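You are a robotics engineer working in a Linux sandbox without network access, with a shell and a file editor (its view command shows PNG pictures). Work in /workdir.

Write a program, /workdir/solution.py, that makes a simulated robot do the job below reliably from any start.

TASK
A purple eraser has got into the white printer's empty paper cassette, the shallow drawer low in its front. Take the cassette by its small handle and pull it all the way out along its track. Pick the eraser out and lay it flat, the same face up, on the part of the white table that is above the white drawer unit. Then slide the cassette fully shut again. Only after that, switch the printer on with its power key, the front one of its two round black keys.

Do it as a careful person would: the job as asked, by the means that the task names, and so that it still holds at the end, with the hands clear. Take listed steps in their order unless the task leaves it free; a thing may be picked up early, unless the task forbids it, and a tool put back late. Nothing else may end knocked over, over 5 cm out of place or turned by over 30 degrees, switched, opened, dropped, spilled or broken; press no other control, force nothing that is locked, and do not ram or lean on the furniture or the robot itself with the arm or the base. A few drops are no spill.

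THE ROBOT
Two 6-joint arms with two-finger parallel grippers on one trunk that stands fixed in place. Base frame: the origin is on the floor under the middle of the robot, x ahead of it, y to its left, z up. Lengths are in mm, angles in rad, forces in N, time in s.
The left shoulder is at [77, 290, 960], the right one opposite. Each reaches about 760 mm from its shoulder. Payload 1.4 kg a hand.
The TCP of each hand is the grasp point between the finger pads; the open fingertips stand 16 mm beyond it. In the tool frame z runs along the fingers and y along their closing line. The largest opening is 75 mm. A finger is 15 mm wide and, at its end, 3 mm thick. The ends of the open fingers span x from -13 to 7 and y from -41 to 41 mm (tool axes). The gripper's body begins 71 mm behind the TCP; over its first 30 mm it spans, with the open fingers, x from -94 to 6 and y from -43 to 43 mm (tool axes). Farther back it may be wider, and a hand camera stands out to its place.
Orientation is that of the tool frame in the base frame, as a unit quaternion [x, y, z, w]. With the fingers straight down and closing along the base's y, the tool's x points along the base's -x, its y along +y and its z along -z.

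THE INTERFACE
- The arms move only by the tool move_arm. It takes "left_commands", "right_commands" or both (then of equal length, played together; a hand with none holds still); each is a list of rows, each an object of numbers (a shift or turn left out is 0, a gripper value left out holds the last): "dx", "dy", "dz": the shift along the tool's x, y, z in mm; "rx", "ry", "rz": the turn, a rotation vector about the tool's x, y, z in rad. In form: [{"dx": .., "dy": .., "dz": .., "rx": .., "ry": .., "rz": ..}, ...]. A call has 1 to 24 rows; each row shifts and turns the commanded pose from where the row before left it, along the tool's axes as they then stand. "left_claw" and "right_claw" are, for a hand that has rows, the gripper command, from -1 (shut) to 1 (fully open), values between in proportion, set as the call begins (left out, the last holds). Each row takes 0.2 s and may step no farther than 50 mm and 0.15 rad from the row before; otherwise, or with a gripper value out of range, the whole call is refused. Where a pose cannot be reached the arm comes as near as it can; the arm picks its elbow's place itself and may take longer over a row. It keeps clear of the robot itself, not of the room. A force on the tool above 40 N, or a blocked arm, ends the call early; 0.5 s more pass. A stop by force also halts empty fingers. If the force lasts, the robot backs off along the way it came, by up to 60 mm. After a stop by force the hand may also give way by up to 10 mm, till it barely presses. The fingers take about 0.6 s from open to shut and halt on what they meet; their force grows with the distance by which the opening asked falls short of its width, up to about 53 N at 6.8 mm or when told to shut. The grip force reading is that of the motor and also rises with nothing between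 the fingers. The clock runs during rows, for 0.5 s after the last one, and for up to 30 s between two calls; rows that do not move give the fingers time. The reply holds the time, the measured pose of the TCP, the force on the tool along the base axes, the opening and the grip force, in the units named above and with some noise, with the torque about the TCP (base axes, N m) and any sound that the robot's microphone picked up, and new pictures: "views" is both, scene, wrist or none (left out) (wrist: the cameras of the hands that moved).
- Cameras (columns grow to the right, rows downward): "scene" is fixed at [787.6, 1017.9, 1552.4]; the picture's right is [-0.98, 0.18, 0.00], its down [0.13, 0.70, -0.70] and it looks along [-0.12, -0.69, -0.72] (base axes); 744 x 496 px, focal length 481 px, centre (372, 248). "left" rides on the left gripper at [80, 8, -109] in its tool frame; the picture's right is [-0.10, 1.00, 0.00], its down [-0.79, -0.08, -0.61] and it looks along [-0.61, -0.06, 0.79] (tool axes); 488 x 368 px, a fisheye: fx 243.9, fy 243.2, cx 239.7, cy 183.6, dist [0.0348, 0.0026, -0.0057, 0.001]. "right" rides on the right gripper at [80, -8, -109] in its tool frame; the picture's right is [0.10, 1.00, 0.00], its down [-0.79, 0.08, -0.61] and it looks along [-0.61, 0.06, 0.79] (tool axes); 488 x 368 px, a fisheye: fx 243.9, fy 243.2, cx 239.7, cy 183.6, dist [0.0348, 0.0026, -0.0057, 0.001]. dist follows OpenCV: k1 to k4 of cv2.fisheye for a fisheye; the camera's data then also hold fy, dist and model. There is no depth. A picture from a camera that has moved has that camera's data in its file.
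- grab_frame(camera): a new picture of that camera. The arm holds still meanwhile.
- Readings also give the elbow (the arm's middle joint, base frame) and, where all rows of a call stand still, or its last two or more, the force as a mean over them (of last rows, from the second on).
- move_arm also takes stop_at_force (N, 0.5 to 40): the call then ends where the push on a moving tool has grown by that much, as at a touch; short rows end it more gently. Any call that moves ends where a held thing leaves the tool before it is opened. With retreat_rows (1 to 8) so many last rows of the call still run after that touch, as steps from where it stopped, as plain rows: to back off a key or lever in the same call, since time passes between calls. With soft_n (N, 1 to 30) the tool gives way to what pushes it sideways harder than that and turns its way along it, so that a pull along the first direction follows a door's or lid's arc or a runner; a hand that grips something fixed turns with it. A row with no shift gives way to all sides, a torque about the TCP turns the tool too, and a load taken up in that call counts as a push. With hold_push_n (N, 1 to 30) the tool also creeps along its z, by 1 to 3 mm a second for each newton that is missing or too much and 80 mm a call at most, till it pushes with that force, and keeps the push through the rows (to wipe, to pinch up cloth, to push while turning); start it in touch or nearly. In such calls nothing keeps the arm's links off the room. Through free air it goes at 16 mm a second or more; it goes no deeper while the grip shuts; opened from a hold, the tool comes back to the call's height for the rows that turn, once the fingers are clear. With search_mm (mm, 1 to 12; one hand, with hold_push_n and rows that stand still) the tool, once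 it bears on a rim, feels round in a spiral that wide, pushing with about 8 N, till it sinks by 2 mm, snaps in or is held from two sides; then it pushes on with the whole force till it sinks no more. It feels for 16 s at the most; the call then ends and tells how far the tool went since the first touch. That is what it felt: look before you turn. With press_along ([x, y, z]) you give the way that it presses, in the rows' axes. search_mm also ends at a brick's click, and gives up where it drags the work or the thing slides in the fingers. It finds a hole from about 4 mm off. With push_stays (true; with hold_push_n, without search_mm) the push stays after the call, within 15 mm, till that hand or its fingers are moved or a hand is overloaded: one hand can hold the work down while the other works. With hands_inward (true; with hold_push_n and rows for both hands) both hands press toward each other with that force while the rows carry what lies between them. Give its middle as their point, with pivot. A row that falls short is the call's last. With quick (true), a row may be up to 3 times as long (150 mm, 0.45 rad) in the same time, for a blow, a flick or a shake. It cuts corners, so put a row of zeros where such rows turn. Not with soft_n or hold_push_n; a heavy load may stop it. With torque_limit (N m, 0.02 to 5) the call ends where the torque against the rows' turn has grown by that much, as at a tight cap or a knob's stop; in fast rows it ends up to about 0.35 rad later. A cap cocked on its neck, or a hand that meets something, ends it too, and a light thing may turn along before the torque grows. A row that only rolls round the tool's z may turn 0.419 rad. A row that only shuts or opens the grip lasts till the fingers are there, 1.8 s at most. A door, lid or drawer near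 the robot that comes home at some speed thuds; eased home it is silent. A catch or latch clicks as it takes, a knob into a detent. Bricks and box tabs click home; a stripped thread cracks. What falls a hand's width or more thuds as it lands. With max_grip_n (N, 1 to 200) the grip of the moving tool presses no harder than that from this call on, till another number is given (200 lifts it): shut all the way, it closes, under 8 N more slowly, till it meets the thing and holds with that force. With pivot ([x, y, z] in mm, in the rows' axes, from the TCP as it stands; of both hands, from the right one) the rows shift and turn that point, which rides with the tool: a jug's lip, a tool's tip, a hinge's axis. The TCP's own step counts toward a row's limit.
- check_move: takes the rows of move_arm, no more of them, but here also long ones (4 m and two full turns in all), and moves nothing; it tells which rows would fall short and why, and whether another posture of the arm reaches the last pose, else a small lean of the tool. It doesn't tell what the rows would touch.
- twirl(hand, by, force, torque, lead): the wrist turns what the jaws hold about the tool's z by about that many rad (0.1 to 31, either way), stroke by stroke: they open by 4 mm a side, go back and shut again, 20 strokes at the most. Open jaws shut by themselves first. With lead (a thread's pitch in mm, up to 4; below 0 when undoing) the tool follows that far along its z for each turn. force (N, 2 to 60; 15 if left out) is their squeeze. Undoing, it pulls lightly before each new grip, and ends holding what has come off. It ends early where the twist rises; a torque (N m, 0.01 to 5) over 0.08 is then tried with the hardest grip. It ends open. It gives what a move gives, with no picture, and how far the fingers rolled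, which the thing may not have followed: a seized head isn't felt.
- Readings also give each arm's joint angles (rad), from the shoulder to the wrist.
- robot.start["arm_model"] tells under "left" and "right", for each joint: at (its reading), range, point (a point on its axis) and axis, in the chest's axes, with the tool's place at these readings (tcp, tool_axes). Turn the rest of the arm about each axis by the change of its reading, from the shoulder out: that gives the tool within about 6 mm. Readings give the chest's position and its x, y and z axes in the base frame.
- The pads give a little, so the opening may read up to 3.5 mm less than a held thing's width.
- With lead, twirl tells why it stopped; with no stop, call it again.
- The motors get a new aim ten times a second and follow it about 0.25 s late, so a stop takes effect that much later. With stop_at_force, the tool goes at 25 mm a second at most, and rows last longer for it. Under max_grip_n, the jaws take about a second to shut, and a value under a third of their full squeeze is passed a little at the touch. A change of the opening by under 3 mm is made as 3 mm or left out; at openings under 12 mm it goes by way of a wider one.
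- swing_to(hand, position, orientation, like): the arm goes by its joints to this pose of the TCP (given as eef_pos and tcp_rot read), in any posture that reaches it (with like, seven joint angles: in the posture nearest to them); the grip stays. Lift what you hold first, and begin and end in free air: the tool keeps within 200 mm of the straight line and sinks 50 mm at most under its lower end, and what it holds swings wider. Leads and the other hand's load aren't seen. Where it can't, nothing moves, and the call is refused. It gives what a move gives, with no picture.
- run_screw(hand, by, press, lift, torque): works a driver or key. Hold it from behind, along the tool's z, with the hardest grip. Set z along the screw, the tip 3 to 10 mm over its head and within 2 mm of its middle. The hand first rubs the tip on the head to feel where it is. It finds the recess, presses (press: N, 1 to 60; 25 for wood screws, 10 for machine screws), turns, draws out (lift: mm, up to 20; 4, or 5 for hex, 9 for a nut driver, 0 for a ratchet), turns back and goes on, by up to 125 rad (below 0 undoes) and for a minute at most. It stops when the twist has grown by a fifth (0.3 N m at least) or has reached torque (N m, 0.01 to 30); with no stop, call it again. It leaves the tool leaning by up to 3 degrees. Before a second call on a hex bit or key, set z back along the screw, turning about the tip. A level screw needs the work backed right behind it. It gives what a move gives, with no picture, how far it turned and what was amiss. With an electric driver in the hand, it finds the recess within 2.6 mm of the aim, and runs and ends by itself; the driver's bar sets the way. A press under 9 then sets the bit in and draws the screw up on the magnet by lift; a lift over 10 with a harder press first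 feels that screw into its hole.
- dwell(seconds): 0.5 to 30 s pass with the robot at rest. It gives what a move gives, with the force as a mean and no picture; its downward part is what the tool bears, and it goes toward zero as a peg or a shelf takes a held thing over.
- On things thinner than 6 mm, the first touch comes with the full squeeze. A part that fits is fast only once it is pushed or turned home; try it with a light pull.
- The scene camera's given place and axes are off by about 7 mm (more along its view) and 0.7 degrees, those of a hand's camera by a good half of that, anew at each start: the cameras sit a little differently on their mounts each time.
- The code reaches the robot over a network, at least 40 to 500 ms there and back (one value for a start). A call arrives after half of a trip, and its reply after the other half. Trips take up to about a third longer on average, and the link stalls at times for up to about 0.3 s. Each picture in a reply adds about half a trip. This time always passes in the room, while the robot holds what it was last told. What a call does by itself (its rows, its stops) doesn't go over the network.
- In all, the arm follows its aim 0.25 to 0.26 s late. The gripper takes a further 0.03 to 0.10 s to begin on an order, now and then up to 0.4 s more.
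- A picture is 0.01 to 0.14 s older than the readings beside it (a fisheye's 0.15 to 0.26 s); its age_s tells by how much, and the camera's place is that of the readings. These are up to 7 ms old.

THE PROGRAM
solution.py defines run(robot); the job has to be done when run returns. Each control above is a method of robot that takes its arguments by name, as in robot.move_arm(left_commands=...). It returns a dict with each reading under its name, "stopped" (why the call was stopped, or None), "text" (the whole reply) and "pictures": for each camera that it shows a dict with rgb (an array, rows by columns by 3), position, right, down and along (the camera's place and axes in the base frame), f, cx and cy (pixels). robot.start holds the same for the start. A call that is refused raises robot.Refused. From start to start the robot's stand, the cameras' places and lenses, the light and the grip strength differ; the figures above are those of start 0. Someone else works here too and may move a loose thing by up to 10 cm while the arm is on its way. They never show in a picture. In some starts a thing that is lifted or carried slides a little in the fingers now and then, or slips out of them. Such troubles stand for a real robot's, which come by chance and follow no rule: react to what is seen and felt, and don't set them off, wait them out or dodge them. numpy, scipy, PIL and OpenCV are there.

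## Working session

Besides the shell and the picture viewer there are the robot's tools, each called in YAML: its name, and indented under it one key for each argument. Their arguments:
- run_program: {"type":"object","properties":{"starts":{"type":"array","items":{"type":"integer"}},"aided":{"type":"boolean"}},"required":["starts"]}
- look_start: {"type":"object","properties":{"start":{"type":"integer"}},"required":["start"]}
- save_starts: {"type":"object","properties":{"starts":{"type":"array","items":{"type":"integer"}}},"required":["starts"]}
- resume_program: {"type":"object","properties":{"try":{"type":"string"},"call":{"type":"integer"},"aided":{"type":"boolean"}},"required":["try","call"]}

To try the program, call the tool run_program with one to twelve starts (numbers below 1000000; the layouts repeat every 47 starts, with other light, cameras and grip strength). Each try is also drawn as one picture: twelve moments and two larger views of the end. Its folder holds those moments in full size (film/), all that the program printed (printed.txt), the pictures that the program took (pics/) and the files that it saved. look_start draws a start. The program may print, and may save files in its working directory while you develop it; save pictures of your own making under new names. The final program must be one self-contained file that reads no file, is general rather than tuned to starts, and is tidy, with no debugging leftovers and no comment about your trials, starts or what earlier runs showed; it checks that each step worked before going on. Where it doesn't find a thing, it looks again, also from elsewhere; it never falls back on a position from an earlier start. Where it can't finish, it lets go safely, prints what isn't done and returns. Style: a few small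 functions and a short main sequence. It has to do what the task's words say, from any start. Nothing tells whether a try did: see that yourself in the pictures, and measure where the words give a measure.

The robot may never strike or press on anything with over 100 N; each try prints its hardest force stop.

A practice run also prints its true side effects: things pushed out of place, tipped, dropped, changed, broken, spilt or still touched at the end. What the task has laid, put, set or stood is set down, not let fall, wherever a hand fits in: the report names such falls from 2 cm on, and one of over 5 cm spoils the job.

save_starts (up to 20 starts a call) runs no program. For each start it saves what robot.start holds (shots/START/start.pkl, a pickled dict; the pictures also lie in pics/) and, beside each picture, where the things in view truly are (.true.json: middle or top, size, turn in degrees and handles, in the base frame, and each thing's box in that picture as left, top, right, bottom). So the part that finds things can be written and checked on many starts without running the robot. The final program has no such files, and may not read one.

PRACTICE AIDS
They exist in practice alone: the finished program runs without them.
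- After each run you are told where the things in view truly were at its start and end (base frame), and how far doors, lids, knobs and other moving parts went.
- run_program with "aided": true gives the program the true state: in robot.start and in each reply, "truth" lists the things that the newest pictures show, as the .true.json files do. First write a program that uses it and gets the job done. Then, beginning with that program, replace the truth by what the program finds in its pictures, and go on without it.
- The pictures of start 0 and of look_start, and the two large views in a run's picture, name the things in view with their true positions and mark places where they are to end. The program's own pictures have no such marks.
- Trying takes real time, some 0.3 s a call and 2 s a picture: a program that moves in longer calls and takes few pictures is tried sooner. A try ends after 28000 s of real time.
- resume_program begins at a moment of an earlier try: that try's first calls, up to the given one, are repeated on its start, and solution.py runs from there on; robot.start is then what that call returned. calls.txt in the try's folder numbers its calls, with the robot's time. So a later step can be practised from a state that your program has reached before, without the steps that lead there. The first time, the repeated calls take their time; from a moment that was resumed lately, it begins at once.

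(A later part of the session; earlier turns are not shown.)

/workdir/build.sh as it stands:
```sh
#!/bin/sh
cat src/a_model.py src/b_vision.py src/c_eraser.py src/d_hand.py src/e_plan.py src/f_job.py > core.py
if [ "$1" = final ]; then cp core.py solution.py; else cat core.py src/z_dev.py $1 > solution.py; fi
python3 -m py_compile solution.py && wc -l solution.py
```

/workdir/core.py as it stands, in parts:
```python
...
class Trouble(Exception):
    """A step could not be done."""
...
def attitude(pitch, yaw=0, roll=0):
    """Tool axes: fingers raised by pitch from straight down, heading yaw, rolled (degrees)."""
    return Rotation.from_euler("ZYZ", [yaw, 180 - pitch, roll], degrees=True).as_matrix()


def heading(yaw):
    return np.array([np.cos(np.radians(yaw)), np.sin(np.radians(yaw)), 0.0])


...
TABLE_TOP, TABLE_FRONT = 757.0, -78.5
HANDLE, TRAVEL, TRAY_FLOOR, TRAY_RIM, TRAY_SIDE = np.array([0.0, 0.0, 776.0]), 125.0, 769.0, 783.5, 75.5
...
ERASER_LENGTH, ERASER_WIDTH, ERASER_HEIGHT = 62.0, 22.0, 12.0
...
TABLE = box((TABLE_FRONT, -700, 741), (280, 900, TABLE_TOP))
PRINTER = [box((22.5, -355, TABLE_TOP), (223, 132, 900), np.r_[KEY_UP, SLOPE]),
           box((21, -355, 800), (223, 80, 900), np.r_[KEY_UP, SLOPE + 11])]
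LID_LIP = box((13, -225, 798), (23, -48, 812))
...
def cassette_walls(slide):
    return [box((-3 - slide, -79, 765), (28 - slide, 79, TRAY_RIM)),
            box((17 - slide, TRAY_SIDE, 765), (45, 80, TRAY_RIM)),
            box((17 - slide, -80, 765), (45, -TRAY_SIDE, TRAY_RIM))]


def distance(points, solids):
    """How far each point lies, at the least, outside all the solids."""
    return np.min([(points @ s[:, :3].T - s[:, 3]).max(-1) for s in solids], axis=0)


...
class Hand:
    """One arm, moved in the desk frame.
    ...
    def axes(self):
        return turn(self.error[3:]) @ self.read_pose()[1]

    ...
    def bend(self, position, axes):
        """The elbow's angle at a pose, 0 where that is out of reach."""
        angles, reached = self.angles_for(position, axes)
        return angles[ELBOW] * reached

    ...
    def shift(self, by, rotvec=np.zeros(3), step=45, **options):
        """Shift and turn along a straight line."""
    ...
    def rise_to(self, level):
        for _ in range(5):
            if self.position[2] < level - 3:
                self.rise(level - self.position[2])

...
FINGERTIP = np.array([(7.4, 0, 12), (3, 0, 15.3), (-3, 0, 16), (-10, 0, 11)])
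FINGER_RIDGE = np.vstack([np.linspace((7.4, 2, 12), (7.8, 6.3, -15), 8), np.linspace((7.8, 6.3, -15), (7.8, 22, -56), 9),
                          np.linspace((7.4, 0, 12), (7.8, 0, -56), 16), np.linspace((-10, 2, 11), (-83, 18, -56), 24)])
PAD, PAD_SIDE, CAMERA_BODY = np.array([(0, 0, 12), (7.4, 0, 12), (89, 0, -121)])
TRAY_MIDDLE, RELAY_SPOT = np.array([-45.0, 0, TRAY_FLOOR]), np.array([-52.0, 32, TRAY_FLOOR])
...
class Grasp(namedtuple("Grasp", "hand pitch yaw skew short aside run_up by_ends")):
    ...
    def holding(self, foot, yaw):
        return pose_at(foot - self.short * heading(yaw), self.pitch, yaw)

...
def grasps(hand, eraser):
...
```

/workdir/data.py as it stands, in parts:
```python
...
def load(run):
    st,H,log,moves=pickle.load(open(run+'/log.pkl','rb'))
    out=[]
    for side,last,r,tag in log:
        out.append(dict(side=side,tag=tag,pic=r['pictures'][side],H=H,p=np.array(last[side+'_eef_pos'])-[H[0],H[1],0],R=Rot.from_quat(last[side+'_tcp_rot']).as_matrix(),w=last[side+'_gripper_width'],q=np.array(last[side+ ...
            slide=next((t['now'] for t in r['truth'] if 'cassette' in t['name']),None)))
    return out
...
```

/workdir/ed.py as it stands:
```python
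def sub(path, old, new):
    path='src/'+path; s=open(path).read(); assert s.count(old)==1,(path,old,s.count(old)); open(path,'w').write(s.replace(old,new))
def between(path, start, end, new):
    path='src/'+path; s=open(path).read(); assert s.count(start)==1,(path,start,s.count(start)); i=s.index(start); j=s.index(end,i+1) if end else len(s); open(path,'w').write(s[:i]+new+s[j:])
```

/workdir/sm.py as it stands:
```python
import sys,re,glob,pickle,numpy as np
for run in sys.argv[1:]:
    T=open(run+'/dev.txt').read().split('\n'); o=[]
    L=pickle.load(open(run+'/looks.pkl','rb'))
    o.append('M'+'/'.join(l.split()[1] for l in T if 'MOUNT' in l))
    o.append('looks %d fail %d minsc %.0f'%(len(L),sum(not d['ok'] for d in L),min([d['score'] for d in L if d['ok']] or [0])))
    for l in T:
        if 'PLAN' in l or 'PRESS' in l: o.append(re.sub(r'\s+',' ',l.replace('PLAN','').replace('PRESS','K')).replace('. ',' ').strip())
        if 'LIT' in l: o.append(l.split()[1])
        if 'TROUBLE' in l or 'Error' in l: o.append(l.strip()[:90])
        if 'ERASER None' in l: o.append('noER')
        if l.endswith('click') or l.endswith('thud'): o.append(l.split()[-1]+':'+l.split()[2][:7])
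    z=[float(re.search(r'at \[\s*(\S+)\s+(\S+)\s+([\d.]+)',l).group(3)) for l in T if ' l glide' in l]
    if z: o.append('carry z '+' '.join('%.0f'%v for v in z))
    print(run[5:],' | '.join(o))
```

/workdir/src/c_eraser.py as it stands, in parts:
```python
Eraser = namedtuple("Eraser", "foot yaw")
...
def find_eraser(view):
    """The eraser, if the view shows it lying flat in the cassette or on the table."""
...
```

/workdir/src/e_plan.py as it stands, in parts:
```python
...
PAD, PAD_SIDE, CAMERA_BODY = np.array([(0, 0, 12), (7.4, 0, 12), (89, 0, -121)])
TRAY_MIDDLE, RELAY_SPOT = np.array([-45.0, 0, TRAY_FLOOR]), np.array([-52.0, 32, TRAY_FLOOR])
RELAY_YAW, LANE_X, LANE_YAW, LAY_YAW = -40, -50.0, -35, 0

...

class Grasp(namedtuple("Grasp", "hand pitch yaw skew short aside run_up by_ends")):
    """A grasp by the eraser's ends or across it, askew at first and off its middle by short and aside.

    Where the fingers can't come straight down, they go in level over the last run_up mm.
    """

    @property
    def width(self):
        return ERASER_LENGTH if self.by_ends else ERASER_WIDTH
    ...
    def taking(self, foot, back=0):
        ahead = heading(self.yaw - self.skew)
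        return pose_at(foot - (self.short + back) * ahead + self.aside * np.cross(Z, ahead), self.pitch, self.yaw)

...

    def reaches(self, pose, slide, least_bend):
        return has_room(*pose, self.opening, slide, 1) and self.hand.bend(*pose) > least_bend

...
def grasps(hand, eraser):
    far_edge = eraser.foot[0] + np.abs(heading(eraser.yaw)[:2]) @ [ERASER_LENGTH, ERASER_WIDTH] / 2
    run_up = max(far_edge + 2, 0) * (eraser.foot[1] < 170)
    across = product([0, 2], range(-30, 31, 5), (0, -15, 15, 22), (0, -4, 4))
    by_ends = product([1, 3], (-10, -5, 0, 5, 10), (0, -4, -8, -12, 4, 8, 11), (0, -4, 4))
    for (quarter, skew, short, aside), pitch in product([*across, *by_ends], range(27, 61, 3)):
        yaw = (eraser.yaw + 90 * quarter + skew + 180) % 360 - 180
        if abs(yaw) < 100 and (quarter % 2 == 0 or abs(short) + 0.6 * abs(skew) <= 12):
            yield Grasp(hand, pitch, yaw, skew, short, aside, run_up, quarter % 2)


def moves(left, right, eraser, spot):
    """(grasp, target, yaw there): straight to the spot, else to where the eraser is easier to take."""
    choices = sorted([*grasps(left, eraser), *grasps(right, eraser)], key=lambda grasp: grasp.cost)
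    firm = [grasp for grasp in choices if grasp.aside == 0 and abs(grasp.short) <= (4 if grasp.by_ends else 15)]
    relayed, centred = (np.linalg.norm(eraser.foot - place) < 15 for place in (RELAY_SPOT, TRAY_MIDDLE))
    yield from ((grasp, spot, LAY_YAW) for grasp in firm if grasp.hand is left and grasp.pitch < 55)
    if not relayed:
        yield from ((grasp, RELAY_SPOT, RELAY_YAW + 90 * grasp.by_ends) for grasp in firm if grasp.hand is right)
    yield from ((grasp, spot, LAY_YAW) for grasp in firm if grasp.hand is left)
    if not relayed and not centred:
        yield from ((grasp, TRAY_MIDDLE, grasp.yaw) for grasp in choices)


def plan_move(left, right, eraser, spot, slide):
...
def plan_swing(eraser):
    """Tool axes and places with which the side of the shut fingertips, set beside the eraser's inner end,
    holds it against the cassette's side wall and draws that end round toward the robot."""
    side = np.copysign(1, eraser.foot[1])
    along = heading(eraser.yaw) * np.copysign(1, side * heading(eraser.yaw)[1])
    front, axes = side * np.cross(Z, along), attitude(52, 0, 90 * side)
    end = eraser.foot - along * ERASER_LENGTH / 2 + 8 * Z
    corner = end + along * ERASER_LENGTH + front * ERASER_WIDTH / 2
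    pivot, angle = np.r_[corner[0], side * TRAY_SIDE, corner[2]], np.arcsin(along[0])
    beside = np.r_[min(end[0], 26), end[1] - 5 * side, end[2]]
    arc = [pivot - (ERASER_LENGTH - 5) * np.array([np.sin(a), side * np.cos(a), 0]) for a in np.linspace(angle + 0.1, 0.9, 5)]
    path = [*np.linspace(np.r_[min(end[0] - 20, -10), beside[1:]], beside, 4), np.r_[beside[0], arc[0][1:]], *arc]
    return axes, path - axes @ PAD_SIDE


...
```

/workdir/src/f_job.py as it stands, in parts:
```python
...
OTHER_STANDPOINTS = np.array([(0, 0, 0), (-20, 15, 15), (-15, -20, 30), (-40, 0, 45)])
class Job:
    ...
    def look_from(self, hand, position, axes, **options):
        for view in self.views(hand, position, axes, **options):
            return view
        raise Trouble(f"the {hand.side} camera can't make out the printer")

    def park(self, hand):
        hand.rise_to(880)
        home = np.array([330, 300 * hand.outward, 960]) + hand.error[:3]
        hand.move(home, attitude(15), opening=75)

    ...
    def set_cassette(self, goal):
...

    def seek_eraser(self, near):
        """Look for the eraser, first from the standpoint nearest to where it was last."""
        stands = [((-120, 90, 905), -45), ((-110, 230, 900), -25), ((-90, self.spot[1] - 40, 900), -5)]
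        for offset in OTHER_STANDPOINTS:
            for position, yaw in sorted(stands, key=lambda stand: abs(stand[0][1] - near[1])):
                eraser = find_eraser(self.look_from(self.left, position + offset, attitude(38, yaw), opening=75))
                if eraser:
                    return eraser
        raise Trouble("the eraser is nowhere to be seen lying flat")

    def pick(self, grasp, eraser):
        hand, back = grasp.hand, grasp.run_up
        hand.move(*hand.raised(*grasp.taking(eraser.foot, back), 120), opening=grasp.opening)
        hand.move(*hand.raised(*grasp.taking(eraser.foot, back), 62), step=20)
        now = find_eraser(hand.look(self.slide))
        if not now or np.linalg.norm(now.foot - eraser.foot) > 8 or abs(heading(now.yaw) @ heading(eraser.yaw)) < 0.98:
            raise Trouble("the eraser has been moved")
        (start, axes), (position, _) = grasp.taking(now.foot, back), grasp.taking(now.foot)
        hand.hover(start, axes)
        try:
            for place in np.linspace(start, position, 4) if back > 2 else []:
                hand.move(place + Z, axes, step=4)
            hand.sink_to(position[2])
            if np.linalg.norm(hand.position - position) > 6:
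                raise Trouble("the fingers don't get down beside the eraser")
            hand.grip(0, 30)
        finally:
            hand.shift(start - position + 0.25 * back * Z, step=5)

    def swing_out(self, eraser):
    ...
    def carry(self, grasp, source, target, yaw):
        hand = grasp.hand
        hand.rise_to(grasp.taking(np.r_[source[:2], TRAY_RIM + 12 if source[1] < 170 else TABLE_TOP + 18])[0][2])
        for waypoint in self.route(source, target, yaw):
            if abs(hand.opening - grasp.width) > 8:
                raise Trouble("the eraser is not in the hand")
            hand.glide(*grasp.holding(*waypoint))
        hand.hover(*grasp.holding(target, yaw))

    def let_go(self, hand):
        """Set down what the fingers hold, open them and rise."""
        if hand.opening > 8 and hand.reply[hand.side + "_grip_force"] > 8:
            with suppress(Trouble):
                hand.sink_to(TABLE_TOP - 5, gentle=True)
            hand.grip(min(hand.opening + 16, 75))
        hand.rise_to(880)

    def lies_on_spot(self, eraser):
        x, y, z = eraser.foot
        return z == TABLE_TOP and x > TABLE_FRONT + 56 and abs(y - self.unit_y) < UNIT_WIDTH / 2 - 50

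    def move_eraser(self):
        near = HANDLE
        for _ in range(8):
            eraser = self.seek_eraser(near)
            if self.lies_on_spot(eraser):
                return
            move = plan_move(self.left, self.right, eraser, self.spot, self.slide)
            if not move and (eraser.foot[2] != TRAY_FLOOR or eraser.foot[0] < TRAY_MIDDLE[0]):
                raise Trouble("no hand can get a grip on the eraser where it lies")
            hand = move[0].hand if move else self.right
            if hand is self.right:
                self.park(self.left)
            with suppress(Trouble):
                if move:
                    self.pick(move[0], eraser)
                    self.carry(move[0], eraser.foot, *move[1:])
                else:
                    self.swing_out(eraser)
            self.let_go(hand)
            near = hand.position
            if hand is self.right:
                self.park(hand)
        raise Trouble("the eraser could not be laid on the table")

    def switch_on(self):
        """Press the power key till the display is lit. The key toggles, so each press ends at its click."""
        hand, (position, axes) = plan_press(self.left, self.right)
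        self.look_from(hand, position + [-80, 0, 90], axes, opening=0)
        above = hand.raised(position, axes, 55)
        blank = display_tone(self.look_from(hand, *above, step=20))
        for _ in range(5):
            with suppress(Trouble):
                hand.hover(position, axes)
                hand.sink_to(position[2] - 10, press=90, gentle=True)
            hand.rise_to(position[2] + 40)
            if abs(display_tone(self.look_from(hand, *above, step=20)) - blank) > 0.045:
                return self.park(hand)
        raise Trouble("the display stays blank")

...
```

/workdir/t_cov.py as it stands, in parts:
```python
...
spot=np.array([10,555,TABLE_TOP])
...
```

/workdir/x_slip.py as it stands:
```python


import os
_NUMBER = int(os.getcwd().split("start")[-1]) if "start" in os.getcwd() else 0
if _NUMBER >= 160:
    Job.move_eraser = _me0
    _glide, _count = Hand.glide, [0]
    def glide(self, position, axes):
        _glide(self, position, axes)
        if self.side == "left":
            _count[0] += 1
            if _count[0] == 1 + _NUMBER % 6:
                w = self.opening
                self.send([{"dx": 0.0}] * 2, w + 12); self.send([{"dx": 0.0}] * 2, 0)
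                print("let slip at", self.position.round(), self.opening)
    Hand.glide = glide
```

```bash
cd /workdir && python3 sm.py runs/020_start159 runs/020_start144 runs/020_start152 2>&1 | cut -c1-900; cat runs/020_start159/printed.txt | tail -8 | cut -c1-300; tail -32 runs/020_start159/dev.txt | cut -c1-175
```

```text
020_start159 M0.96/0.96 | looks 29 fail 0 minsc 38 | [ 29 -44.] 271 swing 4s | [ 19 -47.] 313 right [ 48 -17 30 22 0 50 0.] to [-45 0.] 1s | TROUBLE the right arm was stopped: stopped in row 3 (right hand): the held thing left the  | [-7 34.] 325 right [ 51 -20 15 -15 -4 27 0.] to [-45 0.] 8s | [-43 0.] -21 right [ 54 -21 0 0 0 0 0.] to [-52 32.] 2s | [-46 31.] 318 left [ 54 -42 0 0 0 0 0.] to [ 10 551.] 0s | click:run_cas | K right [ 50.6 105 830.6] 66 | -0.23 | click:sink_to | -0.379 | carry z 814 789 789 792 788 793 800
020_start144 M0.97/0.96 | looks 28 fail 0 minsc 39 | [ 8 -42.] 271 swing 4s | [ -1 -43.] 291 swing 9s | [ 3 -43.] 289 swing 5s | [ 9 -43.] 298 swing 3s | [ 22 -44.] 305 swing 3s | [ 18 -64.] -10 swing 3s | [ 29 -70.] -6 swing 3s | [ 42 -69.] 352 swing 3s | TROUBLE the eraser could not be laid on the table
020_start152 M0.96/0.97 | looks 31 fail 0 minsc 38 | [ 29 -41.] 273 swing 4s | [ 20 -43.] 295 swing 4s | [ 29 -42.] 283 swing 4s | [ 27 -43.] 297 swing 3s | [ 18 -53.] -31 right [ 42 -31 0 22 0 52 0.] to [-45 0.] 1s | [-30 -5.] -31 left [ 48 -31 0 0 0 4 0.] to [ 10 556.] 0s | click:run_cas | K left [ 52.4 110.3 831.7] 57 | -0.239 | click:sink_to | -0.388 | carry z 813 789 793 789 789 801 791
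staged (30, -40)
trouble: the right arm was stopped: stopped in row 3 (right hand): the held thing left the tool; the commanded pose is now the measured one
464.4 r rise_to<park cmd [12.7  3.6 58.4] got [ 8.   3.5 54.1] at [-43.8   0.1 875.8] F [-1. -1. -2.] w 19.4 0.0 el 1.726  
465.2 r rise_to<park cmd [0.5 0.2 4.2] got [1.6 0.1 6.2] at [-42.2   0.2 882. ] F [ 2.  0. -2.] w 19.4 0.0 el 1.724  
468.9 r park<set_cassette cmd [-316.7   30.8  -14.2] got [-289.7 -171.1   75.2] at [-331.9 -170.9  957.2] F [-0.  0. -0.] w 75.1 0.0 el 1.988  
   PRESS right [ 50.6 105.  830.6] 66
471.6 r look_from<switch_on cmd [ 289.5  220.7 -167.6] got [298.1 273.2 -36.1] at [-33.8 102.3 921.1] F [-6. -2.  1.] w 0.0 45.2 el 1.464  
   LOOK 26 True 51.0 0.83 x [-663.1  127.9  -10. ] [-1.5  1.2  0.6] 0.4 moved [ 3.3 -0.6 -3.1] [-0.9 -0.5 -0.1]
474.4 r look_from<switch_on cmd [ 87.2   4.7 -34.7] got [ 88.5   9.3 -28.7] at [ 57.7 111.6 889.4] F [-12.  -5.   1.] w 0.0 46.0 el 0.942  
   LOOK 27 True 41.0 0.74 x [-664.9  130.5   -9.8] [-1.7  1.6  0.8] 0.4 moved [-1.8  2.6  0.2] [-0.2  0.4  0.1]
   LIT -0.23
476.4 r line_up<switch_on cmd [ 1.7 -6.1  0.4] got [ 2.4 -5.8  0.5] at [ 58.4 108.3 890.3] F [-2.  0.  0.] w 0.0 45.2 el 0.939  
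477.6 r sink_to<switch_on cmd [ -1.6  -0.7 -19. ] got [ -2.3  -1.  -16.4] at [ 56.1 107.3 873.9] F [-10.  -4.   2.] w 0.0 45.4 el 0.944  
478.7 r sink_to<switch_on cmd [-0.9 -0.4 -9.1] got [-0.6 -0.7 -6.5] at [ 55.5 106.6 867.4] F [-3. -0.  3.] w 0.0 45.1 el 0.946  
479.5 r sink_to<switch_on cmd [-0.6 -0.2 -5.2] got [-1.  -0.1 -6.4] at [ 54.5 106.5 861. ] F [1. 1. 2.] w 0.0 45.3 el 0.948  
480.4 r sink_to<switch_on cmd [-0.3 -0.1 -2.3] got [-0.6  0.9 -1.4] at [ 53.9 107.4 859.6] F [-8. -3.  3.] w 0.0 45.3 el 0.948  
481.2 r sink_to<switch_on cmd [-0.1 -0.  -0.9] got [ 0.5 -0.9 -0.9] at [ 54.4 106.5 858.7] F [-2. -0.  2.] w 0.0 45.7 el 0.948  
482.2 r sink_to<switch_on cmd [ -1.5  -0.6 -12. ] got [ -2.5  -1.2 -11.8] at [ 51.9 105.3 846.9] F [-3. -1.  2.] w 0.0 45.5 el 0.955  
483.1 r sink_to<switch_on cmd [-0.7 -0.3 -4.9] got [ -1.9  -0.5 -10.3] at [ 50.  104.8 836.6] F [-7. -1.  2.] w 0.0 44.9 el 0.951  
483.9 r sink_to<switch_on cmd [-0.5 -0.2 -3. ] got [ 0.   0.1 -0.3] at [ 50.  104.9 836.3] F [-2. -1.  2.] w 0.0 45.4 el 0.951  
484.8 r sink_to<switch_on cmd [-0.5 -0.2 -3. ] got [-0.5 -0.1 -2.2] at [ 49.5 104.8 834.1] F [-6. -2.  2.] w 0.0 45.1 el 0.955  
485.6 r sink_to<switch_on cmd [-0.5 -0.2 -3. ] got [-0.3  0.1 -2.2] at [ 49.2 104.9 831.9] F [-3. -1.  1.] w 0.0 45.1 el 0.955  
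486.4 r sink_to<switch_on cmd [-0.5 -0.2 -3. ] got [ 0.3 -0.4 -0.3] at [ 49.5 104.5 831.6] F [-4. -1.  2.] w 0.0 45.4 el 0.955  
487.3 r sink_to<switch_on cmd [-0.5 -0.2 -3. ] got [ 0.1  0.1 -0.1] at [ 49.6 104.6 831.5] F [-6. -2.  2.] w 0.0 45.3 el 0.953  
488.1 r sink_to<switch_on cmd [-0.5 -0.2 -3. ] got [ 1.1  0.3 -0.1] at [ 50.7 104.9 831.4] F [-3. -1.  3.] w 0.0 45.5 el 0.953  
489.0 r sink_to<switch_on cmd [-0.5 -0.2 -3. ] got [1.2 0.8 0.4] at [ 51.9 105.7 831.8] F [-7. -2.  4.] w 0.0 45.6 el 0.946  
489.8 r sink_to<switch_on cmd [-0.5 -0.2 -3. ] got [ 0.2  0.3 -0.4] at [ 52.1 106.  831.4] F [-8. -2.  4.] w 0.0 45.7 el 0.944  click
491.2 r rise_to<switch_on cmd [ 5.9  2.5 39.3] got [-0.2 -0.4  2.9] at [ 51.9 105.6 834.3] F [ 0.  0. -3.] w 0.0 45.3 el 0.941  
492.7 r rise_to<switch_on cmd [ 5.4  2.3 36.4] got [ 4.1  1.  32.6] at [ 56.  106.6 866.9] F [ 0. -0. -3.] w 0.0 45.4 el 0.937  
493.5 r rise_to<switch_on cmd [0.4 0.2 3.8] got [ 0.1 -0.1  1.4] at [ 56.1 106.5 868.3] F [ 0. -0. -2.] w 0.0 45.3 el 0.935  
494.4 r look_from<switch_on cmd [ 1.2  1.4 17.7] got [ 2.6  0.8 25.9] at [ 58.7 107.3 894.2] F [ 9.  4. -1.] w 0.0 45.5 el 0.941  
   LOOK 28 True 38.0 0.7 x [-663.8  130.1  -11.3] [-1.7  1.5  0.8] 0.4 moved [ 1.1 -0.4 -1.5] [-0.  -0.1 -0. ]
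   LIT -0.379
498.5 r park<switch_on cmd [-314.2 -323.4 -122.4] got [-388.5 -276.6   56.5] at [-328.7 -169.6  949. ] F [-2.  0. -1.] w 74.8 0.1 el 1.993  
```

View /workdir/runs/020_start159/film.png

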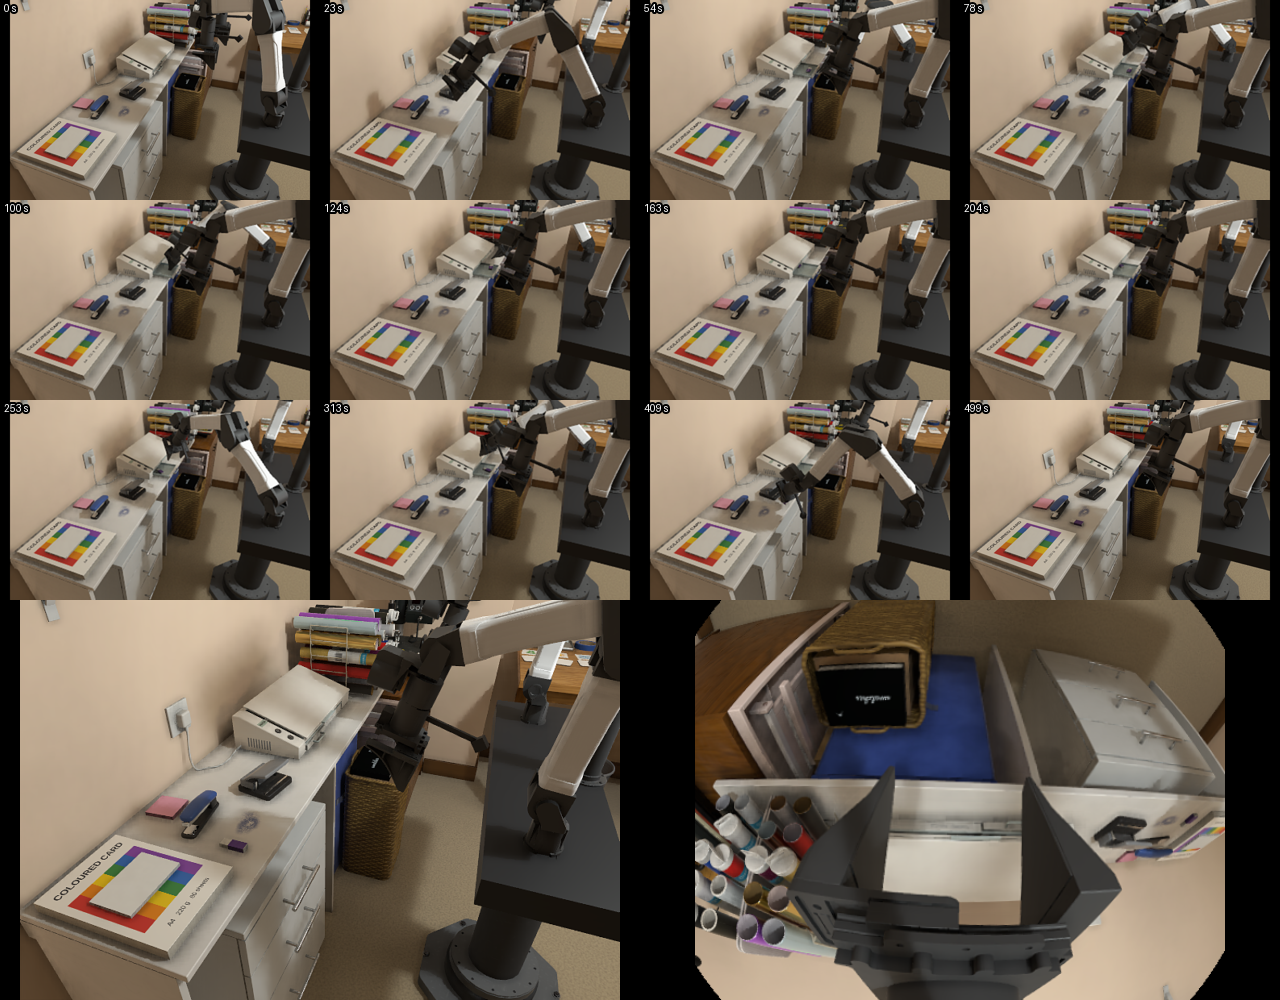

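```bash
cd /workdir && ls runs/020_start159 runs/020_start159/film; n=$(grep -n "TROUBLE" runs/020_start159/dev.txt | head -1 | cut -d: -f1); sed -n "$((n-12)),$((n+16))p" runs/020_start159/dev.txt | cut -c1-150; tail -3 runs/020_start159/calls.txt | cut -c1-200
```

```text
runs/020_start159:
calls.txt
dev.txt
film
film.png
looks.pkl
pics
printed.txt
solution.py

runs/020_start159/film:
00_0s.png
01_23s.png
02_54s.png
03_78s.png
04_100s.png
05_124s.png
06_163s.png
07_204s.png
08_253s.png
09_313s.png
10_409s.png
11_499s.png
226.2 r sink_to<pick cmd [ -2.6  -1.2 -11.5] got [ -3.2  -1.8 -12.3] at [-35.1  11.4 799. ] F [-5. -1.  2.] w 54.8 0.0 el 1.285  
227.1 r sink_to<pick cmd [-1.  -0.5 -4.2] got [ 0.1  0.7 -1.3] at [-35.   12.1 797.7] F [1. 0. 1.] w 54.8 0.0 el 1.285  
227.9 r sink_to<pick cmd [-0.8 -0.4 -3.4] got [-2.8 -2.  -7.9] at [-37.8  10.1 789.8] F [-3. -2.  1.] w 54.8 0.1 el 1.288  
228.9 r pick<move_eraser cmd [-0.4 -0.5 -4.7] got [-0.2 -0.7 -4.3] at [-38.    9.4 785.5] F [-5. -2.  2.] w 54.8 0.1 el 1.286  
230.6 r pick<move_eraser cmd [ 11.3 -11.9  -0.4] got [11.6 -9.7 -1. ] at [-26.4  -0.3 784.5] F [-6. -2.  2.] w 54.8 0.1 el 1.243  
232.2 r pick<move_eraser cmd [ 11.3 -14.4   0.6] got [ 10.2 -15.6   1.5] at [-16.2 -15.9 786. ] F [-9. -2.  2.] w 54.8 0.0 el 1.197  
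233.9 r pick<move_eraser cmd [ 12.6 -11.   -1. ] got [13.5 -9.4 -1.8] at [ -2.7 -25.3 784.2] F [-11.  -3.   2.] w 54.8 0.0 el 1.122  
236.9 r grip<pick cmd [0. 0. 0.] got [-0.9 -0.5  0.3] at [ -3.6 -25.8 784.5] F [-5. -2.  2.] w 21.2 29.3 el 1.115  
239.8 r pick<move_eraser cmd [-34.6  36.5  12.6] got [-31.2  33.3   1.7] at [-34.8   7.5 786.2] F [ 8.  1. -2.] w 21.2 29.6 el 1.241  
241.0 r rise_to<carry cmd [ 6.3  2.7 24.4] got [-5.4 -2.2  5.5] at [-40.2   5.3 791.7] F [ 8.  3. -6.] w 21.2 30.1 el 1.26  
242.1 r rise_to<carry cmd [ 4.8  2.1 18.9] got [-2.  -0.7  6. ] at [-42.2   4.6 797.7] F [ 6.  1. -5.] w 21.2 30.0 el 1.265  
243.1 r rise_to<carry cmd [ 3.2  1.4 12.9] got [-1.9 -0.5 13.4] at [-44.1   4.1 811.1] F [10.  4. -6.] w 21.2 28.4 el 1.279  
   TROUBLE the right arm was stopped: stopped in row 3 (right hand): the held thing left the tool; the commanded pose is now the measured one
244.8 r glide<carry cmd [-30.6   4.7  -0.3] got [-14.   11.6  26.6] at [-58.1  15.7 837.7] F [-5. -2.  1.] w 0.0 5.3 el 1.471 stopped in row 3 (right 
246.4 r rise_to<let_go cmd [ 7.7  3.6 42.4] got [ 5.6  1.6 31.8] at [-52.5  17.3 869.5] F [ 1.  1. -2.] w 0.0 5.2 el 1.47  
247.5 r rise_to<let_go cmd [ 1.4  0.6 10.5] got [ 1.6  0.8 11.8] at [-50.9  18.1 881.3] F [ 2.  0. -4.] w 0.0 5.1 el 1.47  
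249.7 r park<move_eraser cmd [-308.1 -147.5  -23. ] got [-281.  -192.8   73.4] at [-331.9 -174.7  954.7] F [5. 2. 1.] w 75.1 0.1 el 2.0  
252.6 l look_from<seek_eraser cmd [ 290.  -247.9 -114.2] got [ 213.5 -346.   -42.1] at [-117.1   91.6  908.5] F [-11.   8.  -2.] w 75.1 0.1 el 0.956  
   LOOK 16 True 126.0 0.63 x [-664.   142.1  -10.1] [1.7 2.7 1.7] 99.7 moved [0.1 0.7 0. ] [-0.1 -0.  -0. ]
   ERASER Eraser(foot=array([ -6.8,  34.5, 769. ]), yaw=np.float64(324.5020796083379))
   PLAN [-7. 34.] 325 right [ 51. -20.  15. -15.  -4.  27.   0.] to [-45.   0.] 8s
266.0 l park<move_eraser cmd [-86.4 393.5  -5.3] got [-212.2  351.2   37.1] at [-329.1  443.7  945.9] F [-0. -1. -1.] w 75.1 0.1 el 2.002  
268.5 r pick<move_eraser cmd [ 238.3  273.9 -138.4] got [322.7 226.4 -44.9] at [ -9.2  51.7 909.8] F [-10.  -6.  -2.] w 46.1 0.1 el 1.075  
269.9 r pick<move_eraser cmd [ -3.6  -2.5 -63.3] got [ -5.7  -2.2 -60.7] at [-14.9  49.5 849.1] F [-6. -4.  2.] w 46.1 0.1 el 1.098  
   LOOK 17 True 106.0 0.82 x [-663.9  126.3   -7.5] [-1.3  1.6  0.9] 127.3 moved [ 0.9 -0.9 -0.5] [-0.3 -0.   0.2]
   ERASER Eraser(foot=array([ -6.9,  34.4, 769. ]), yaw=np.float64(323.4159266132183))
272.7 r sink_to<pick cmd [ -3.5  -1.8 -22.1] got [ -3.3  -1.3 -21.5] at [-17.3  47.1 827.2] F [-7. -5.  2.] w 46.1 0.1 el 1.093  
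273.7 r sink_to<pick cmd [-1.7 -0.9 -9.2] got [-1.7 -0.2 -7.8] at [-19.   46.9 819.4] F [4. 2. 1.] w 46.1 0.0 el 1.093  
274.6 r sink_to<pick cmd [-0.9 -0.5 -4.5] got [-3.  -1.5 -6.9] at [-22.   45.4 812.5] F [-8. -6.  2.] w 46.1 0.1 el 1.1  
351 494.4 s move_arm
352 495.2 s move_arm
353 498.5 s move_arm
```

```bash
cd /workdir && grep -E " swing_out<|PLAN" runs/020_start144/dev.txt | head -40 | sed -e 's/<move_eraser//' -e 's/ w 0.*el/ el/' | cut -c1-120; grep -A1 -E "seek_eraser" runs/020_start144/dev.txt | grep LOOK | awk '{for(i=1;i<=NF;i++) if($i=="moved") printf "%s ", $(i-1)}'
```

```text
   PLAN [  8. -42.] 271 swing 4s
165.4 r swing_out cmd [ 337.9   31.6 -137. ] got [325.7 172.5 -54.8] at [ -8.5   6.2 907.2] F [-10.  -5.   2.] el 1.484 
180.4 r swing_out cmd [-1.9 -2.  -8.1] got [ 1.3 -0.8 -5.3] at [-19.1   2.4 787.2] F [ 1. -0.  2.] el 1.447  
181.4 r swing_out cmd [ 3.5 -1.2 -2.8] got [ 0.3 -1.3 -4.9] at [-18.8   1.1 782.3] F [-7. -2.  2.] el 1.431  
182.8 r swing_out cmd [9.8 0.1 2.1] got [9.8 1.1 1. ] at [ -9.    2.2 783.3] F [-7. -3.  2.] el 1.367  
183.8 r swing_out cmd [ 6.7 -1.   1.1] got [ 7.3 -1.5  0.6] at [ -1.7   0.7 783.9] F [-6. -3.  2.] el 1.321  
185.2 r swing_out cmd [ -0.6 -12.3   0.5] got [ 1.5 -7.6 -1.4] at [ -0.2  -6.9 782.5] F [ 8.  5. -2.] el 1.36  
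186.8 r swing_out cmd [-18.6  -4.8   1.8] got [-17.8  -4.    0. ] at [-18.  -10.9 782.5] F [ 5.  3. -2.] el 1.468  
188.3 r swing_out cmd [-11.6  -3.2   1.9] got [-13.8  -1.2  -0.2] at [-31.8 -12.1 782.3] F [ 3.  2. -0.] el 1.543  
189.5 r swing_out cmd [-7.9 -6.3  2.1] got [-8.  -7.2 -0.1] at [-39.8 -19.3 782.2] F [ 4.  2. -2.] el 1.606  
190.7 r swing_out cmd [-8.9 -5.4  2.2] got [-10.5  -9.2   0. ] at [-50.3 -28.5 782.2] F [ 4.  2. -3.] el 1.676  
191.8 r swing_out cmd [-6.1 -4.2  2.2] got [-7.7 -7.7 -0.1] at [-58.  -36.2 782.1] F [ 4.  2. -3.] el 1.744  
193.4 r swing_out cmd [-11.8  15.    9.2] got [-8.  14.7 10.6] at [-66.  -21.5 792.7] F [ 8.  2. -4.] el 1.763  
   PLAN [ -1. -43.] 291 swing 9s
219.5 r swing_out cmd [ 323.7   39.3 -130. ] got [314.5 171.9 -48.8] at [-21.1   5.7 912.5] F [-7. -5.  2.] el 1.578  
233.4 r swing_out cmd [-1.3 -1.5 -8.8] got [-1.9 -2.5 -9.2] at [-42.8  -2.4 784. ] F [-2. -1.  3.] el 1.595  
234.7 r swing_out cmd [7.3 1.  0.4] got [ 5.8  2.2 -0.4] at [-37.   -0.2 783.6] F [-3. -1.  1.] el 1.553  
235.9 r swing_out cmd [ 8.1 -1.2  0.8] got [7.9 1.3 0. ] at [-29.1   1.1 783.6] F [-8. -4.  2.] el 1.506  
236.9 r swing_out cmd [ 6.9 -2.5  0.8] got [ 7.6 -3.9  0.8] at [-21.5  -2.8 784.4] F [-3. -2.  2.] el 1.478  
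238.3 r swing_out cmd [ -0.7 -14.6   0. ] got [-0.4 -7.6 -5.5] at [-21.9 -10.4 778.9] F [-0.  2. -0.] el 1.503  
240.0 r swing_out cmd [-13.9  -7.    5.5] got [-14.2 -10.6   0.6] at [-36.1 -21.  779.5] F [ 6.  3. -3.] el 1.6  
241.0 r swing_out cmd [-4.9  0.6  4.9] got [-6.6 -3.3  2.3] at [-42.7 -24.3 781.8] F [ 7.  3. -4.] el 1.635  
242.0 r swing_out cmd [-3.2  0.3  2.6] got [-3.4 -0.9  2.4] at [-46.1 -25.2 784.2] F [ 3.  1. -2.] el 1.665  
243.1 r swing_out cmd [-4.3 -2.9  0.2] got [-3.9 -2.6  0.1] at [-50.  -27.8 784.3] F [ 5.  2. -2.] el 1.698  
244.1 r swing_out cmd [-4.4 -4.8  0.1] got [-4.8 -3.1  0.5] at [-54.8 -30.9 784.8] F [ 5.  3. -3.] el 1.737  
245.7 r swing_out cmd [-11.8  15.    9.2] got [-7.1 11.9 11.3] at [-61.9 -19.  796.1] F [ 6.  1. -4.] el 1.759  
   PLAN [  3. -43.] 289 swing 5s
268.8 r swing_out cmd [ 321.5   36.5 -129.8] got [307.2 172.5 -53.3] at [-21.6   6.6 907. ] F [-8. -5.  2.] el 1.585  
285.6 r swing_out cmd [-2.2 -1.2 -6.6] got [-2.1 -0.6 -4.6] at [-36.4  -0.3 786.3] F [-2. -1.  1.] el 1.559  
286.7 r swing_out cmd [ 6.5 -0.6 -2. ] got [ 4.9  0.  -5. ] at [-31.5  -0.3 781.3] F [-5. -2.  2.] el 1.529  
287.9 r swing_out cmd [ 8.3 -0.6  3. ] got [ 7.9 -0.3  5.2] at [-23.6  -0.6 786.5] F [-6. -3.  2.] el 1.478  
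288.9 r swing_out cmd [ 7.1 -0.3 -2.2] got [ 6.5 -0.2 -2.9] at [-17.1  -0.8 783.6] F [-10.  -4.   4.] el 1.443  
290.4 r swing_out cmd [  0.5 -15.3   0.8] got [ 2.  -6.  -4.7] at [-15.1  -6.8 778.9] F [-1.  2.  1.] el 1.466  
292.0 r swing_out cmd [-15.5  -9.5   5.4] got [-16.5 -13.6   0.6] at [-31.6 -20.4 779.5] F [ 6.  3. -3.] el 1.576  
293.0 r swing_out cmd [-5.1  1.1  4.9] got [-5.5 -5.1  1.9] at [-37.1 -25.5 781.4] F [ 5.  2. -3.] el 1.602  
294.0 r swing_out cmd [-5.1  2.4  3. ] got [-5.7 -0.7  2.3] at [-42.8 -26.2 783.7] F [ 6.  2. -3.] el 1.649  
295.1 r swing_out cmd [-4.5 -1.4  0.6] got [-5.4 -1.3  0.5] at [-48.2 -27.5 784.2] F [ 7.  3. -2.] el 1.691  
296.2 r swing_out cmd [-3.7 -5.1  0.1] got [-3.9 -3.3  1.6] at [-52.1 -30.8 785.8] F [ 4.  2. -2.] el 1.721  
297.8 r swing_out cmd [-11.8  15.    9.2] got [-8.5 13.7  9.1] at [-60.6 -17.1 794.9] F [ 6.  0. -3.] el 1.749  
   PLAN [  9. -43.] 298 swing 3s
117.6 116.8 117.6 117.5 125.2 124.8 117.5 122.6 112.4 97.9 
```

```bash
cd /workdir && cat t_cov.py && python3 - <<'EOF'
from ed import *
sub('e_plan.py','across = product([0, 2], range(-30, 31, 5), (0, -15, 15, 22), (0, -4, 4))',
 'across = [*product([0, 2], range(-30, 31, 5), (0, -15, 15, 22), (0, -4, 4)),\n              *product([0, 2], (-45, -38, 38, 45), [20], (0, -4, 4))]')
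sub('e_plan.py','''    def reaches(self, pose''','''    def overhang(self, position):
        """How far, with the hand at that position, the held eraser reaches in under the printer's front."""
        middle = position + attitude(self.pitch, self.yaw) @ PAD + self.short * heading(self.yaw)
        return max(far_edge(Eraser(middle, self.yaw + 90 * self.by_ends)) - 8, 0) * (middle[1] < PRINTER_END)

    def reaches(self, pose''')
sub('e_plan.py','''    far_edge = eraser.foot[0] + np.abs(heading(eraser.yaw)[:2]) @ [ERASER_LENGTH, ERASER_WIDTH] / 2
    run_up = max(far_edge + 2, 0) * (eraser.foot[1] < 170)
''','''    run_up = max(far_edge(eraser) + 2, 0) * (eraser.foot[1] < PRINTER_END)
''')
sub('e_plan.py','''class Grasp(''','''def far_edge(eraser):
    return eraser.foot[0] + np.abs(heading(eraser.yaw)[:2]) @ [ERASER_LENGTH, ERASER_WIDTH] / 2


class Grasp(''')
sub('e_plan.py','RELAY_YAW, LANE_X, LANE_YAW, LAY_YAW = -40, -50.0, -35, 0','RELAY_YAW, LANE_X, LANE_YAW, LAY_YAW, PRINTER_END = -40, -50.0, -35, 0, 170')
sub('e_plan.py',"beside = np.r_[min(end[0], 26), end[1] - 5 * side, end[2]]","beside = np.r_[min(end[0], 26), end[1] - (7 + ERASER_WIDTH / 2 * abs(along[0])) * side, end[2]]")
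sub('e_plan.py',"(ERASER_LENGTH - 5) * np.array","(ERASER_LENGTH - 8) * np.array")
sub('f_job.py','''        hand.rise_to(grasp.taking(np.r_[source[:2], TRAY_RIM + 12 if source[1] < 170 else TABLE_TOP + 18])[0][2])
''','''        for _ in range(3):
            if grasp.overhang(hand.position) > 2:
                hand.shift(-grasp.overhang(hand.position) * X, step=5)
        lift = TRAY_RIM + 12 if source[1] < PRINTER_END else TABLE_TOP + 18
        hand.rise_to(grasp.taking(np.r_[source[:2], lift])[0][2])
''')
between('f_job.py','    def seek_eraser','    def pick','''    def seek_eraser(self, near):
        """Look for the eraser, first from the standpoint nearest to where it was last."""
        stands = [((-120, 90, 905), -45), ((-110, 230, 900), -25), ((-90, self.spot[1] - 40, 900), -5)]
        stands.sort(key=lambda stand: abs(stand[0][1] - near[1]))
        for offset, (position, yaw) in product(OTHER_STANDPOINTS, stands):
            view = self.look_from(self.left, position + offset, attitude(38, yaw), opening=75)
            self.slide = min(view.x[6], TRAVEL)
            eraser = find_eraser(view)
            if eraser:
                return eraser
        return None

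''')
between('f_job.py','    def move_eraser','    def switch_on','''    def try_moving(self, eraser):
        """Take the eraser to the spot, or at least to where it is easier to take; gives where the hand let go."""
        move = plan_move(self.left, self.right, eraser, self.spot, self.slide)
        if not move and (eraser.foot[2] != TRAY_FLOOR or eraser.foot[0] < TRAY_MIDDLE[0]):
            raise Trouble("no hand can get a grip on the eraser where it lies")
        hand = move[0].hand if move else self.right
        if hand is self.right:
            self.park(self.left)
        with suppress(Trouble):
            if move:
                self.pick(move[0], eraser)
                self.carry(move[0], eraser.foot, *move[1:])
            else:
                self.swing_out(eraser)
        self.let_go(hand)
        position = hand.position
        if hand is self.right:
            self.park(hand)
        return position

    def move_eraser(self):
        near = HANDLE
        for _ in range(10):
            eraser = self.seek_eraser(near)
            if eraser and self.lies_on_spot(eraser):
                return
            if self.slide < TRAVEL - 6:
                self.set_cassette(TRAVEL)
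            elif eraser:
                near = self.try_moving(eraser)
            else:
                raise Trouble("the eraser is nowhere to be seen lying flat")
        raise Trouble("the eraser could not be laid on the table")

''')
EOF
./build.sh "x_stage.py x_slip.py"
```

```text
import pickle,time,sys,numpy as np
from core import *
import core
st=pickle.load(open('shots/1/start.pkl','rb'))
class R: start=st
l,r=Hand(R,'left'),Hand(R,'right')
spot=np.array([10,555,TABLE_TOP])
def tn(t): return "S" if t is spot else "R" if t is RELAY_SPOT else "M"
LAY=[(666,-83),(616,-83),(566,-133),(666,-133),(616,-133)]
for H in [LAY[int(i)] for i in sys.argv[2]]:
  for h in (l,r): h.error=np.r_[-H[0],-H[1],0,0,0,0.]
  yaw=float(sys.argv[1]); ex=31*abs(np.cos(np.radians(yaw)))+11*abs(np.sin(np.radians(yaw))); ey=31*abs(np.sin(np.radians(yaw)))+11*abs(np.cos(np.radians(yaw)))
  print(H,yaw); t=time.time()
  for x in (28,22,15,0,-12,-25,-58,-75):
    out=[]
    for y in (75-ey,37,0,-37,ey-75):
        try: g,t_,_=plan_move(l,r,Eraser(np.array([x,y,TRAY_FLOOR]),yaw),spot,125); out.append(f"{tn(t_)}{g.hand.side[0]}{'E' if g.by_ends else 'W'}p{g.pitch}y{g.yaw:.0f}s{g.short}a{g.aside}".ljust(18))
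        except TypeError: out.append('-'.ljust(18))
    print('%4.0f'%x,*out,flush=True)
  print(round(time.time()-t))
1157 solution.py
```

```bash
cd /workdir && cat > /tmp/t5.py <<'EOF'
import sys; sys.path.insert(0,'/workdir')
import pickle,time,numpy as np
from core import *
st=pickle.load(open('/workdir/shots/1/start.pkl','rb'))
class R: start=st
l,r=Hand(R,'left'),Hand(R,'right')
spot=np.array([10,555,TABLE_TOP])
def tn(t): return "S" if t is spot else "R" if t is RELAY_SPOT else "M"
for H in [(666,-133),(616,-83)]:
  for h in (l,r): h.error=np.r_[-H[0],-H[1],0,0,0,0.]
  for x,y,yaw in [(-1,-43,291),(9,-43,298),(20,-43,295),(27,-43,297),(-5,-43,280),(0,43,250),(20,43,245),(27,43,243)]:
    t=time.time(); m=plan_move(l,r,Eraser(np.array([x,y,TRAY_FLOOR]),yaw),spot,125)
    print(H,(x,y,yaw),m and (tn(m[1]),m[0].hand.side,np.round(m[0][1:]).tolist()),round(time.time()-t),flush=True)
EOF
python3 /tmp/t5.py
```

```text
(666, -133) (-1, -43, 291) None 7
(666, -133) (9, -43, 298) ('M', 'right', [45.0, -17.0, 45.0, 20.0, 0.0, 35.0, 0.0]) 1
(666, -133) (20, -43, 295) None 4
(666, -133) (27, -43, 297) None 3
(666, -133) (-5, -43, 280) None 6
(666, -133) (0, 43, 250) ('M', 'right', [54.0, 60.0, -10.0, 15.0, 0.0, 23.0, 0.0]) 1
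(666, -133) (20, 43, 245) None 3
(666, -133) (27, 43, 243) None 3
(616, -83) (-1, -43, 291) ('S', 'left', [57.0, -54.0, 15.0, 15.0, 0.0, 22.0, 0.0]) 1
(616, -83) (9, -43, 298) ('M', 'right', [45.0, -17.0, 45.0, 20.0, 0.0, 35.0, 0.0]) 1
(616, -83) (20, -43, 295) None 3
(616, -83) (27, -43, 297) None 4
(616, -83) (-5, -43, 280) ('M', 'left', [54.0, -60.0, 20.0, 15.0, -4.0, 13.0, 0.0]) 6
(616, -83) (0, 43, 250) ('M', 'right', [51.0, 70.0, 0.0, 15.0, 0.0, 23.0, 0.0]) 1
(616, -83) (20, 43, 245) None 3
(616, -83) (27, 43, 243) None 3
```

```bash
cd /workdir && cat > /tmp/t6.py <<'EOF'
import sys; sys.path.insert(0,'/workdir')
import pickle,time,numpy as np
from core import *
st=pickle.load(open('/workdir/shots/1/start.pkl','rb'))
class R: start=st
l,r=Hand(R,'left'),Hand(R,'right')
H=(666,-133)
for h in (l,r): h.error=np.r_[-H[0],-H[1],0,0,0,0.]
def clear(position, axes, opening, slide=125):
    ridge, things = FINGER_RIDGE + Y * opening / 2, [*PRINTER, LID_LIP, *cassette_walls(slide)]
    gap = FINGERTIP[0] + np.outer(np.linspace(-0.5, 0.5, 15), Y * opening)
    fingers = position + np.vstack([ridge, gap, ridge * [1, -1, 1]]) @ axes.T
    d=[distance(fingers,[t]).min() for t in things]
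    return "%.0f@%d cam%.0f"%(min(d),np.argmin(d),distance(position + axes @ CAMERA_BODY, [TABLE, *things]))
for x,y,yaw in [(-1,-43,291),(20,-43,295)]:
  e=Eraser(np.array([x,y,TRAY_FLOOR]),yaw); print(e)
  for g in grasps(r,e):
    if g.skew in (30,45) and g.short>=20 and g.aside==0 and g.pitch in (39,45,51,57):
        p=g.taking(e.foot); hold=g.holding(TRAY_MIDDLE,g.yaw)
        print(g.pitch,g.yaw,round(g.opening),'take',clear(*p,g.opening),'%.2f'%r.bend(*p),'| start',clear(*g.taking(e.foot,g.run_up),g.opening),'| hold',clear(*hold,g.opening),'%.2f'%r.bend(*hold))
EOF
python3 /tmp/t6.py
```

```text
Eraser(foot=array([ -1., -43., 769.]), yaw=291)
39 -39 55 take 0@1 cam39 0.00 | start 6@1 cam39 | hold 2@3 cam53 0.84
45 -39 55 take 3@1 cam23 0.54 | start 10@1 cam23 | hold 0@3 cam56 0.97
51 -39 55 take 5@1 cam7 0.78 | start 13@1 cam20 | hold -1@3 cam58 1.08
57 -39 55 take 8@1 cam5 0.94 | start 15@3 cam20 | hold -1@3 cam58 1.17
39 -24 71 take 1@1 cam39 0.76 | start 8@1 cam39 | hold 2@3 cam75 1.17
45 -24 71 take 5@1 cam24 0.99 | start 12@1 cam32 | hold 0@3 cam79 1.31
51 -24 71 take 9@1 cam26 1.16 | start 17@1 cam34 | hold -1@3 cam81 1.43
57 -24 71 take 10@1 cam26 1.29 | start 15@4 cam34 | hold -1@3 cam81 1.53
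Eraser(foot=array([ 20., -43., 769.]), yaw=295)
39 -35 55 take -13@0 cam39 0.00 | start 0@1 cam39 | hold 2@3 cam60 0.95
45 -35 55 take -12@0 cam23 0.00 | start 3@1 cam29 | hold 0@3 cam64 1.09
51 -35 55 take -10@0 cam7 0.67 | start 7@1 cam30 | hold -1@3 cam66 1.20
57 -35 55 take -9@0 cam-8 0.87 | start 7@4 cam31 | hold -1@3 cam66 1.29
39 -20 71 take -10@0 cam39 0.51 | start 3@1 cam39 | hold 2@3 cam79 1.23
45 -20 71 take -9@0 cam23 0.86 | start 7@1 cam27 | hold 1@3 cam83 1.37
51 -20 71 take -7@0 cam10 1.06 | start 8@4 cam29 | hold 1@3 cam86 1.49
57 -20 71 take -6@0 cam11 1.21 | start 7@4 cam30 | hold -1@3 cam86 1.59
```

```bash
cd /workdir && python3 - <<'EOF'
from ed import *
sub('e_plan.py','yield from ((grasp, TRAY_MIDDLE, grasp.yaw) for grasp in choices)','yield from ((grasp, TRAY_MIDDLE + grasp.short * heading(grasp.yaw), grasp.yaw) for grasp in choices)')
EOF
./build.sh "x_stage.py x_slip.py"; python3 /tmp/t5.py; sed -i 's/^if _NUMBER >= 160:/if 160 <= _NUMBER < 170:/' x_slip.py; ./build.sh "x_stage.py x_slip.py"; python3 -c "print([(n,n%7) for n in range(170,184)])"
```

```text
1157 solution.py
(666, -133) (-1, -43, 291) ('M', 'right', [45.0, -24.0, 45.0, 20.0, 0.0, 22.0, 0.0]) 2
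(666, -133) (9, -43, 298) ('M', 'right', [45.0, -17.0, 45.0, 20.0, 0.0, 35.0, 0.0]) 1
(666, -133) (20, -43, 295) None 4
(666, -133) (27, -43, 297) None 4
(666, -133) (-5, -43, 280) ('M', 'right', [45.0, -35.0, 45.0, 20.0, -4.0, 13.0, 0.0]) 6
(666, -133) (0, 43, 250) ('M', 'right', [54.0, 60.0, -10.0, 15.0, 0.0, 23.0, 0.0]) 1
(666, -133) (20, 43, 245) None 4
(666, -133) (27, 43, 243) None 3
(616, -83) (-1, -43, 291) ('S', 'left', [57.0, -54.0, 15.0, 15.0, 0.0, 22.0, 0.0]) 1
(616, -83) (9, -43, 298) ('M', 'left', [60.0, -52.0, 10.0, 22.0, 0.0, 35.0, 0.0]) 1
(616, -83) (20, -43, 295) None 3
(616, -83) (27, -43, 297) None 3
(616, -83) (-5, -43, 280) ('M', 'left', [60.0, -55.0, 25.0, 22.0, 0.0, 13.0, 0.0]) 1
(616, -83) (0, 43, 250) ('M', 'right', [51.0, 70.0, 0.0, 15.0, 0.0, 23.0, 0.0]) 1
(616, -83) (20, 43, 245) None 3
(616, -83) (27, 43, 243) None 3
1157 solution.py
[(170, 2), (171, 3), (172, 4), (173, 5), (174, 6), (175, 0), (176, 1), (177, 2), (178, 3), (179, 4), (180, 5), (181, 6), (182, 0), (183, 1)]
```

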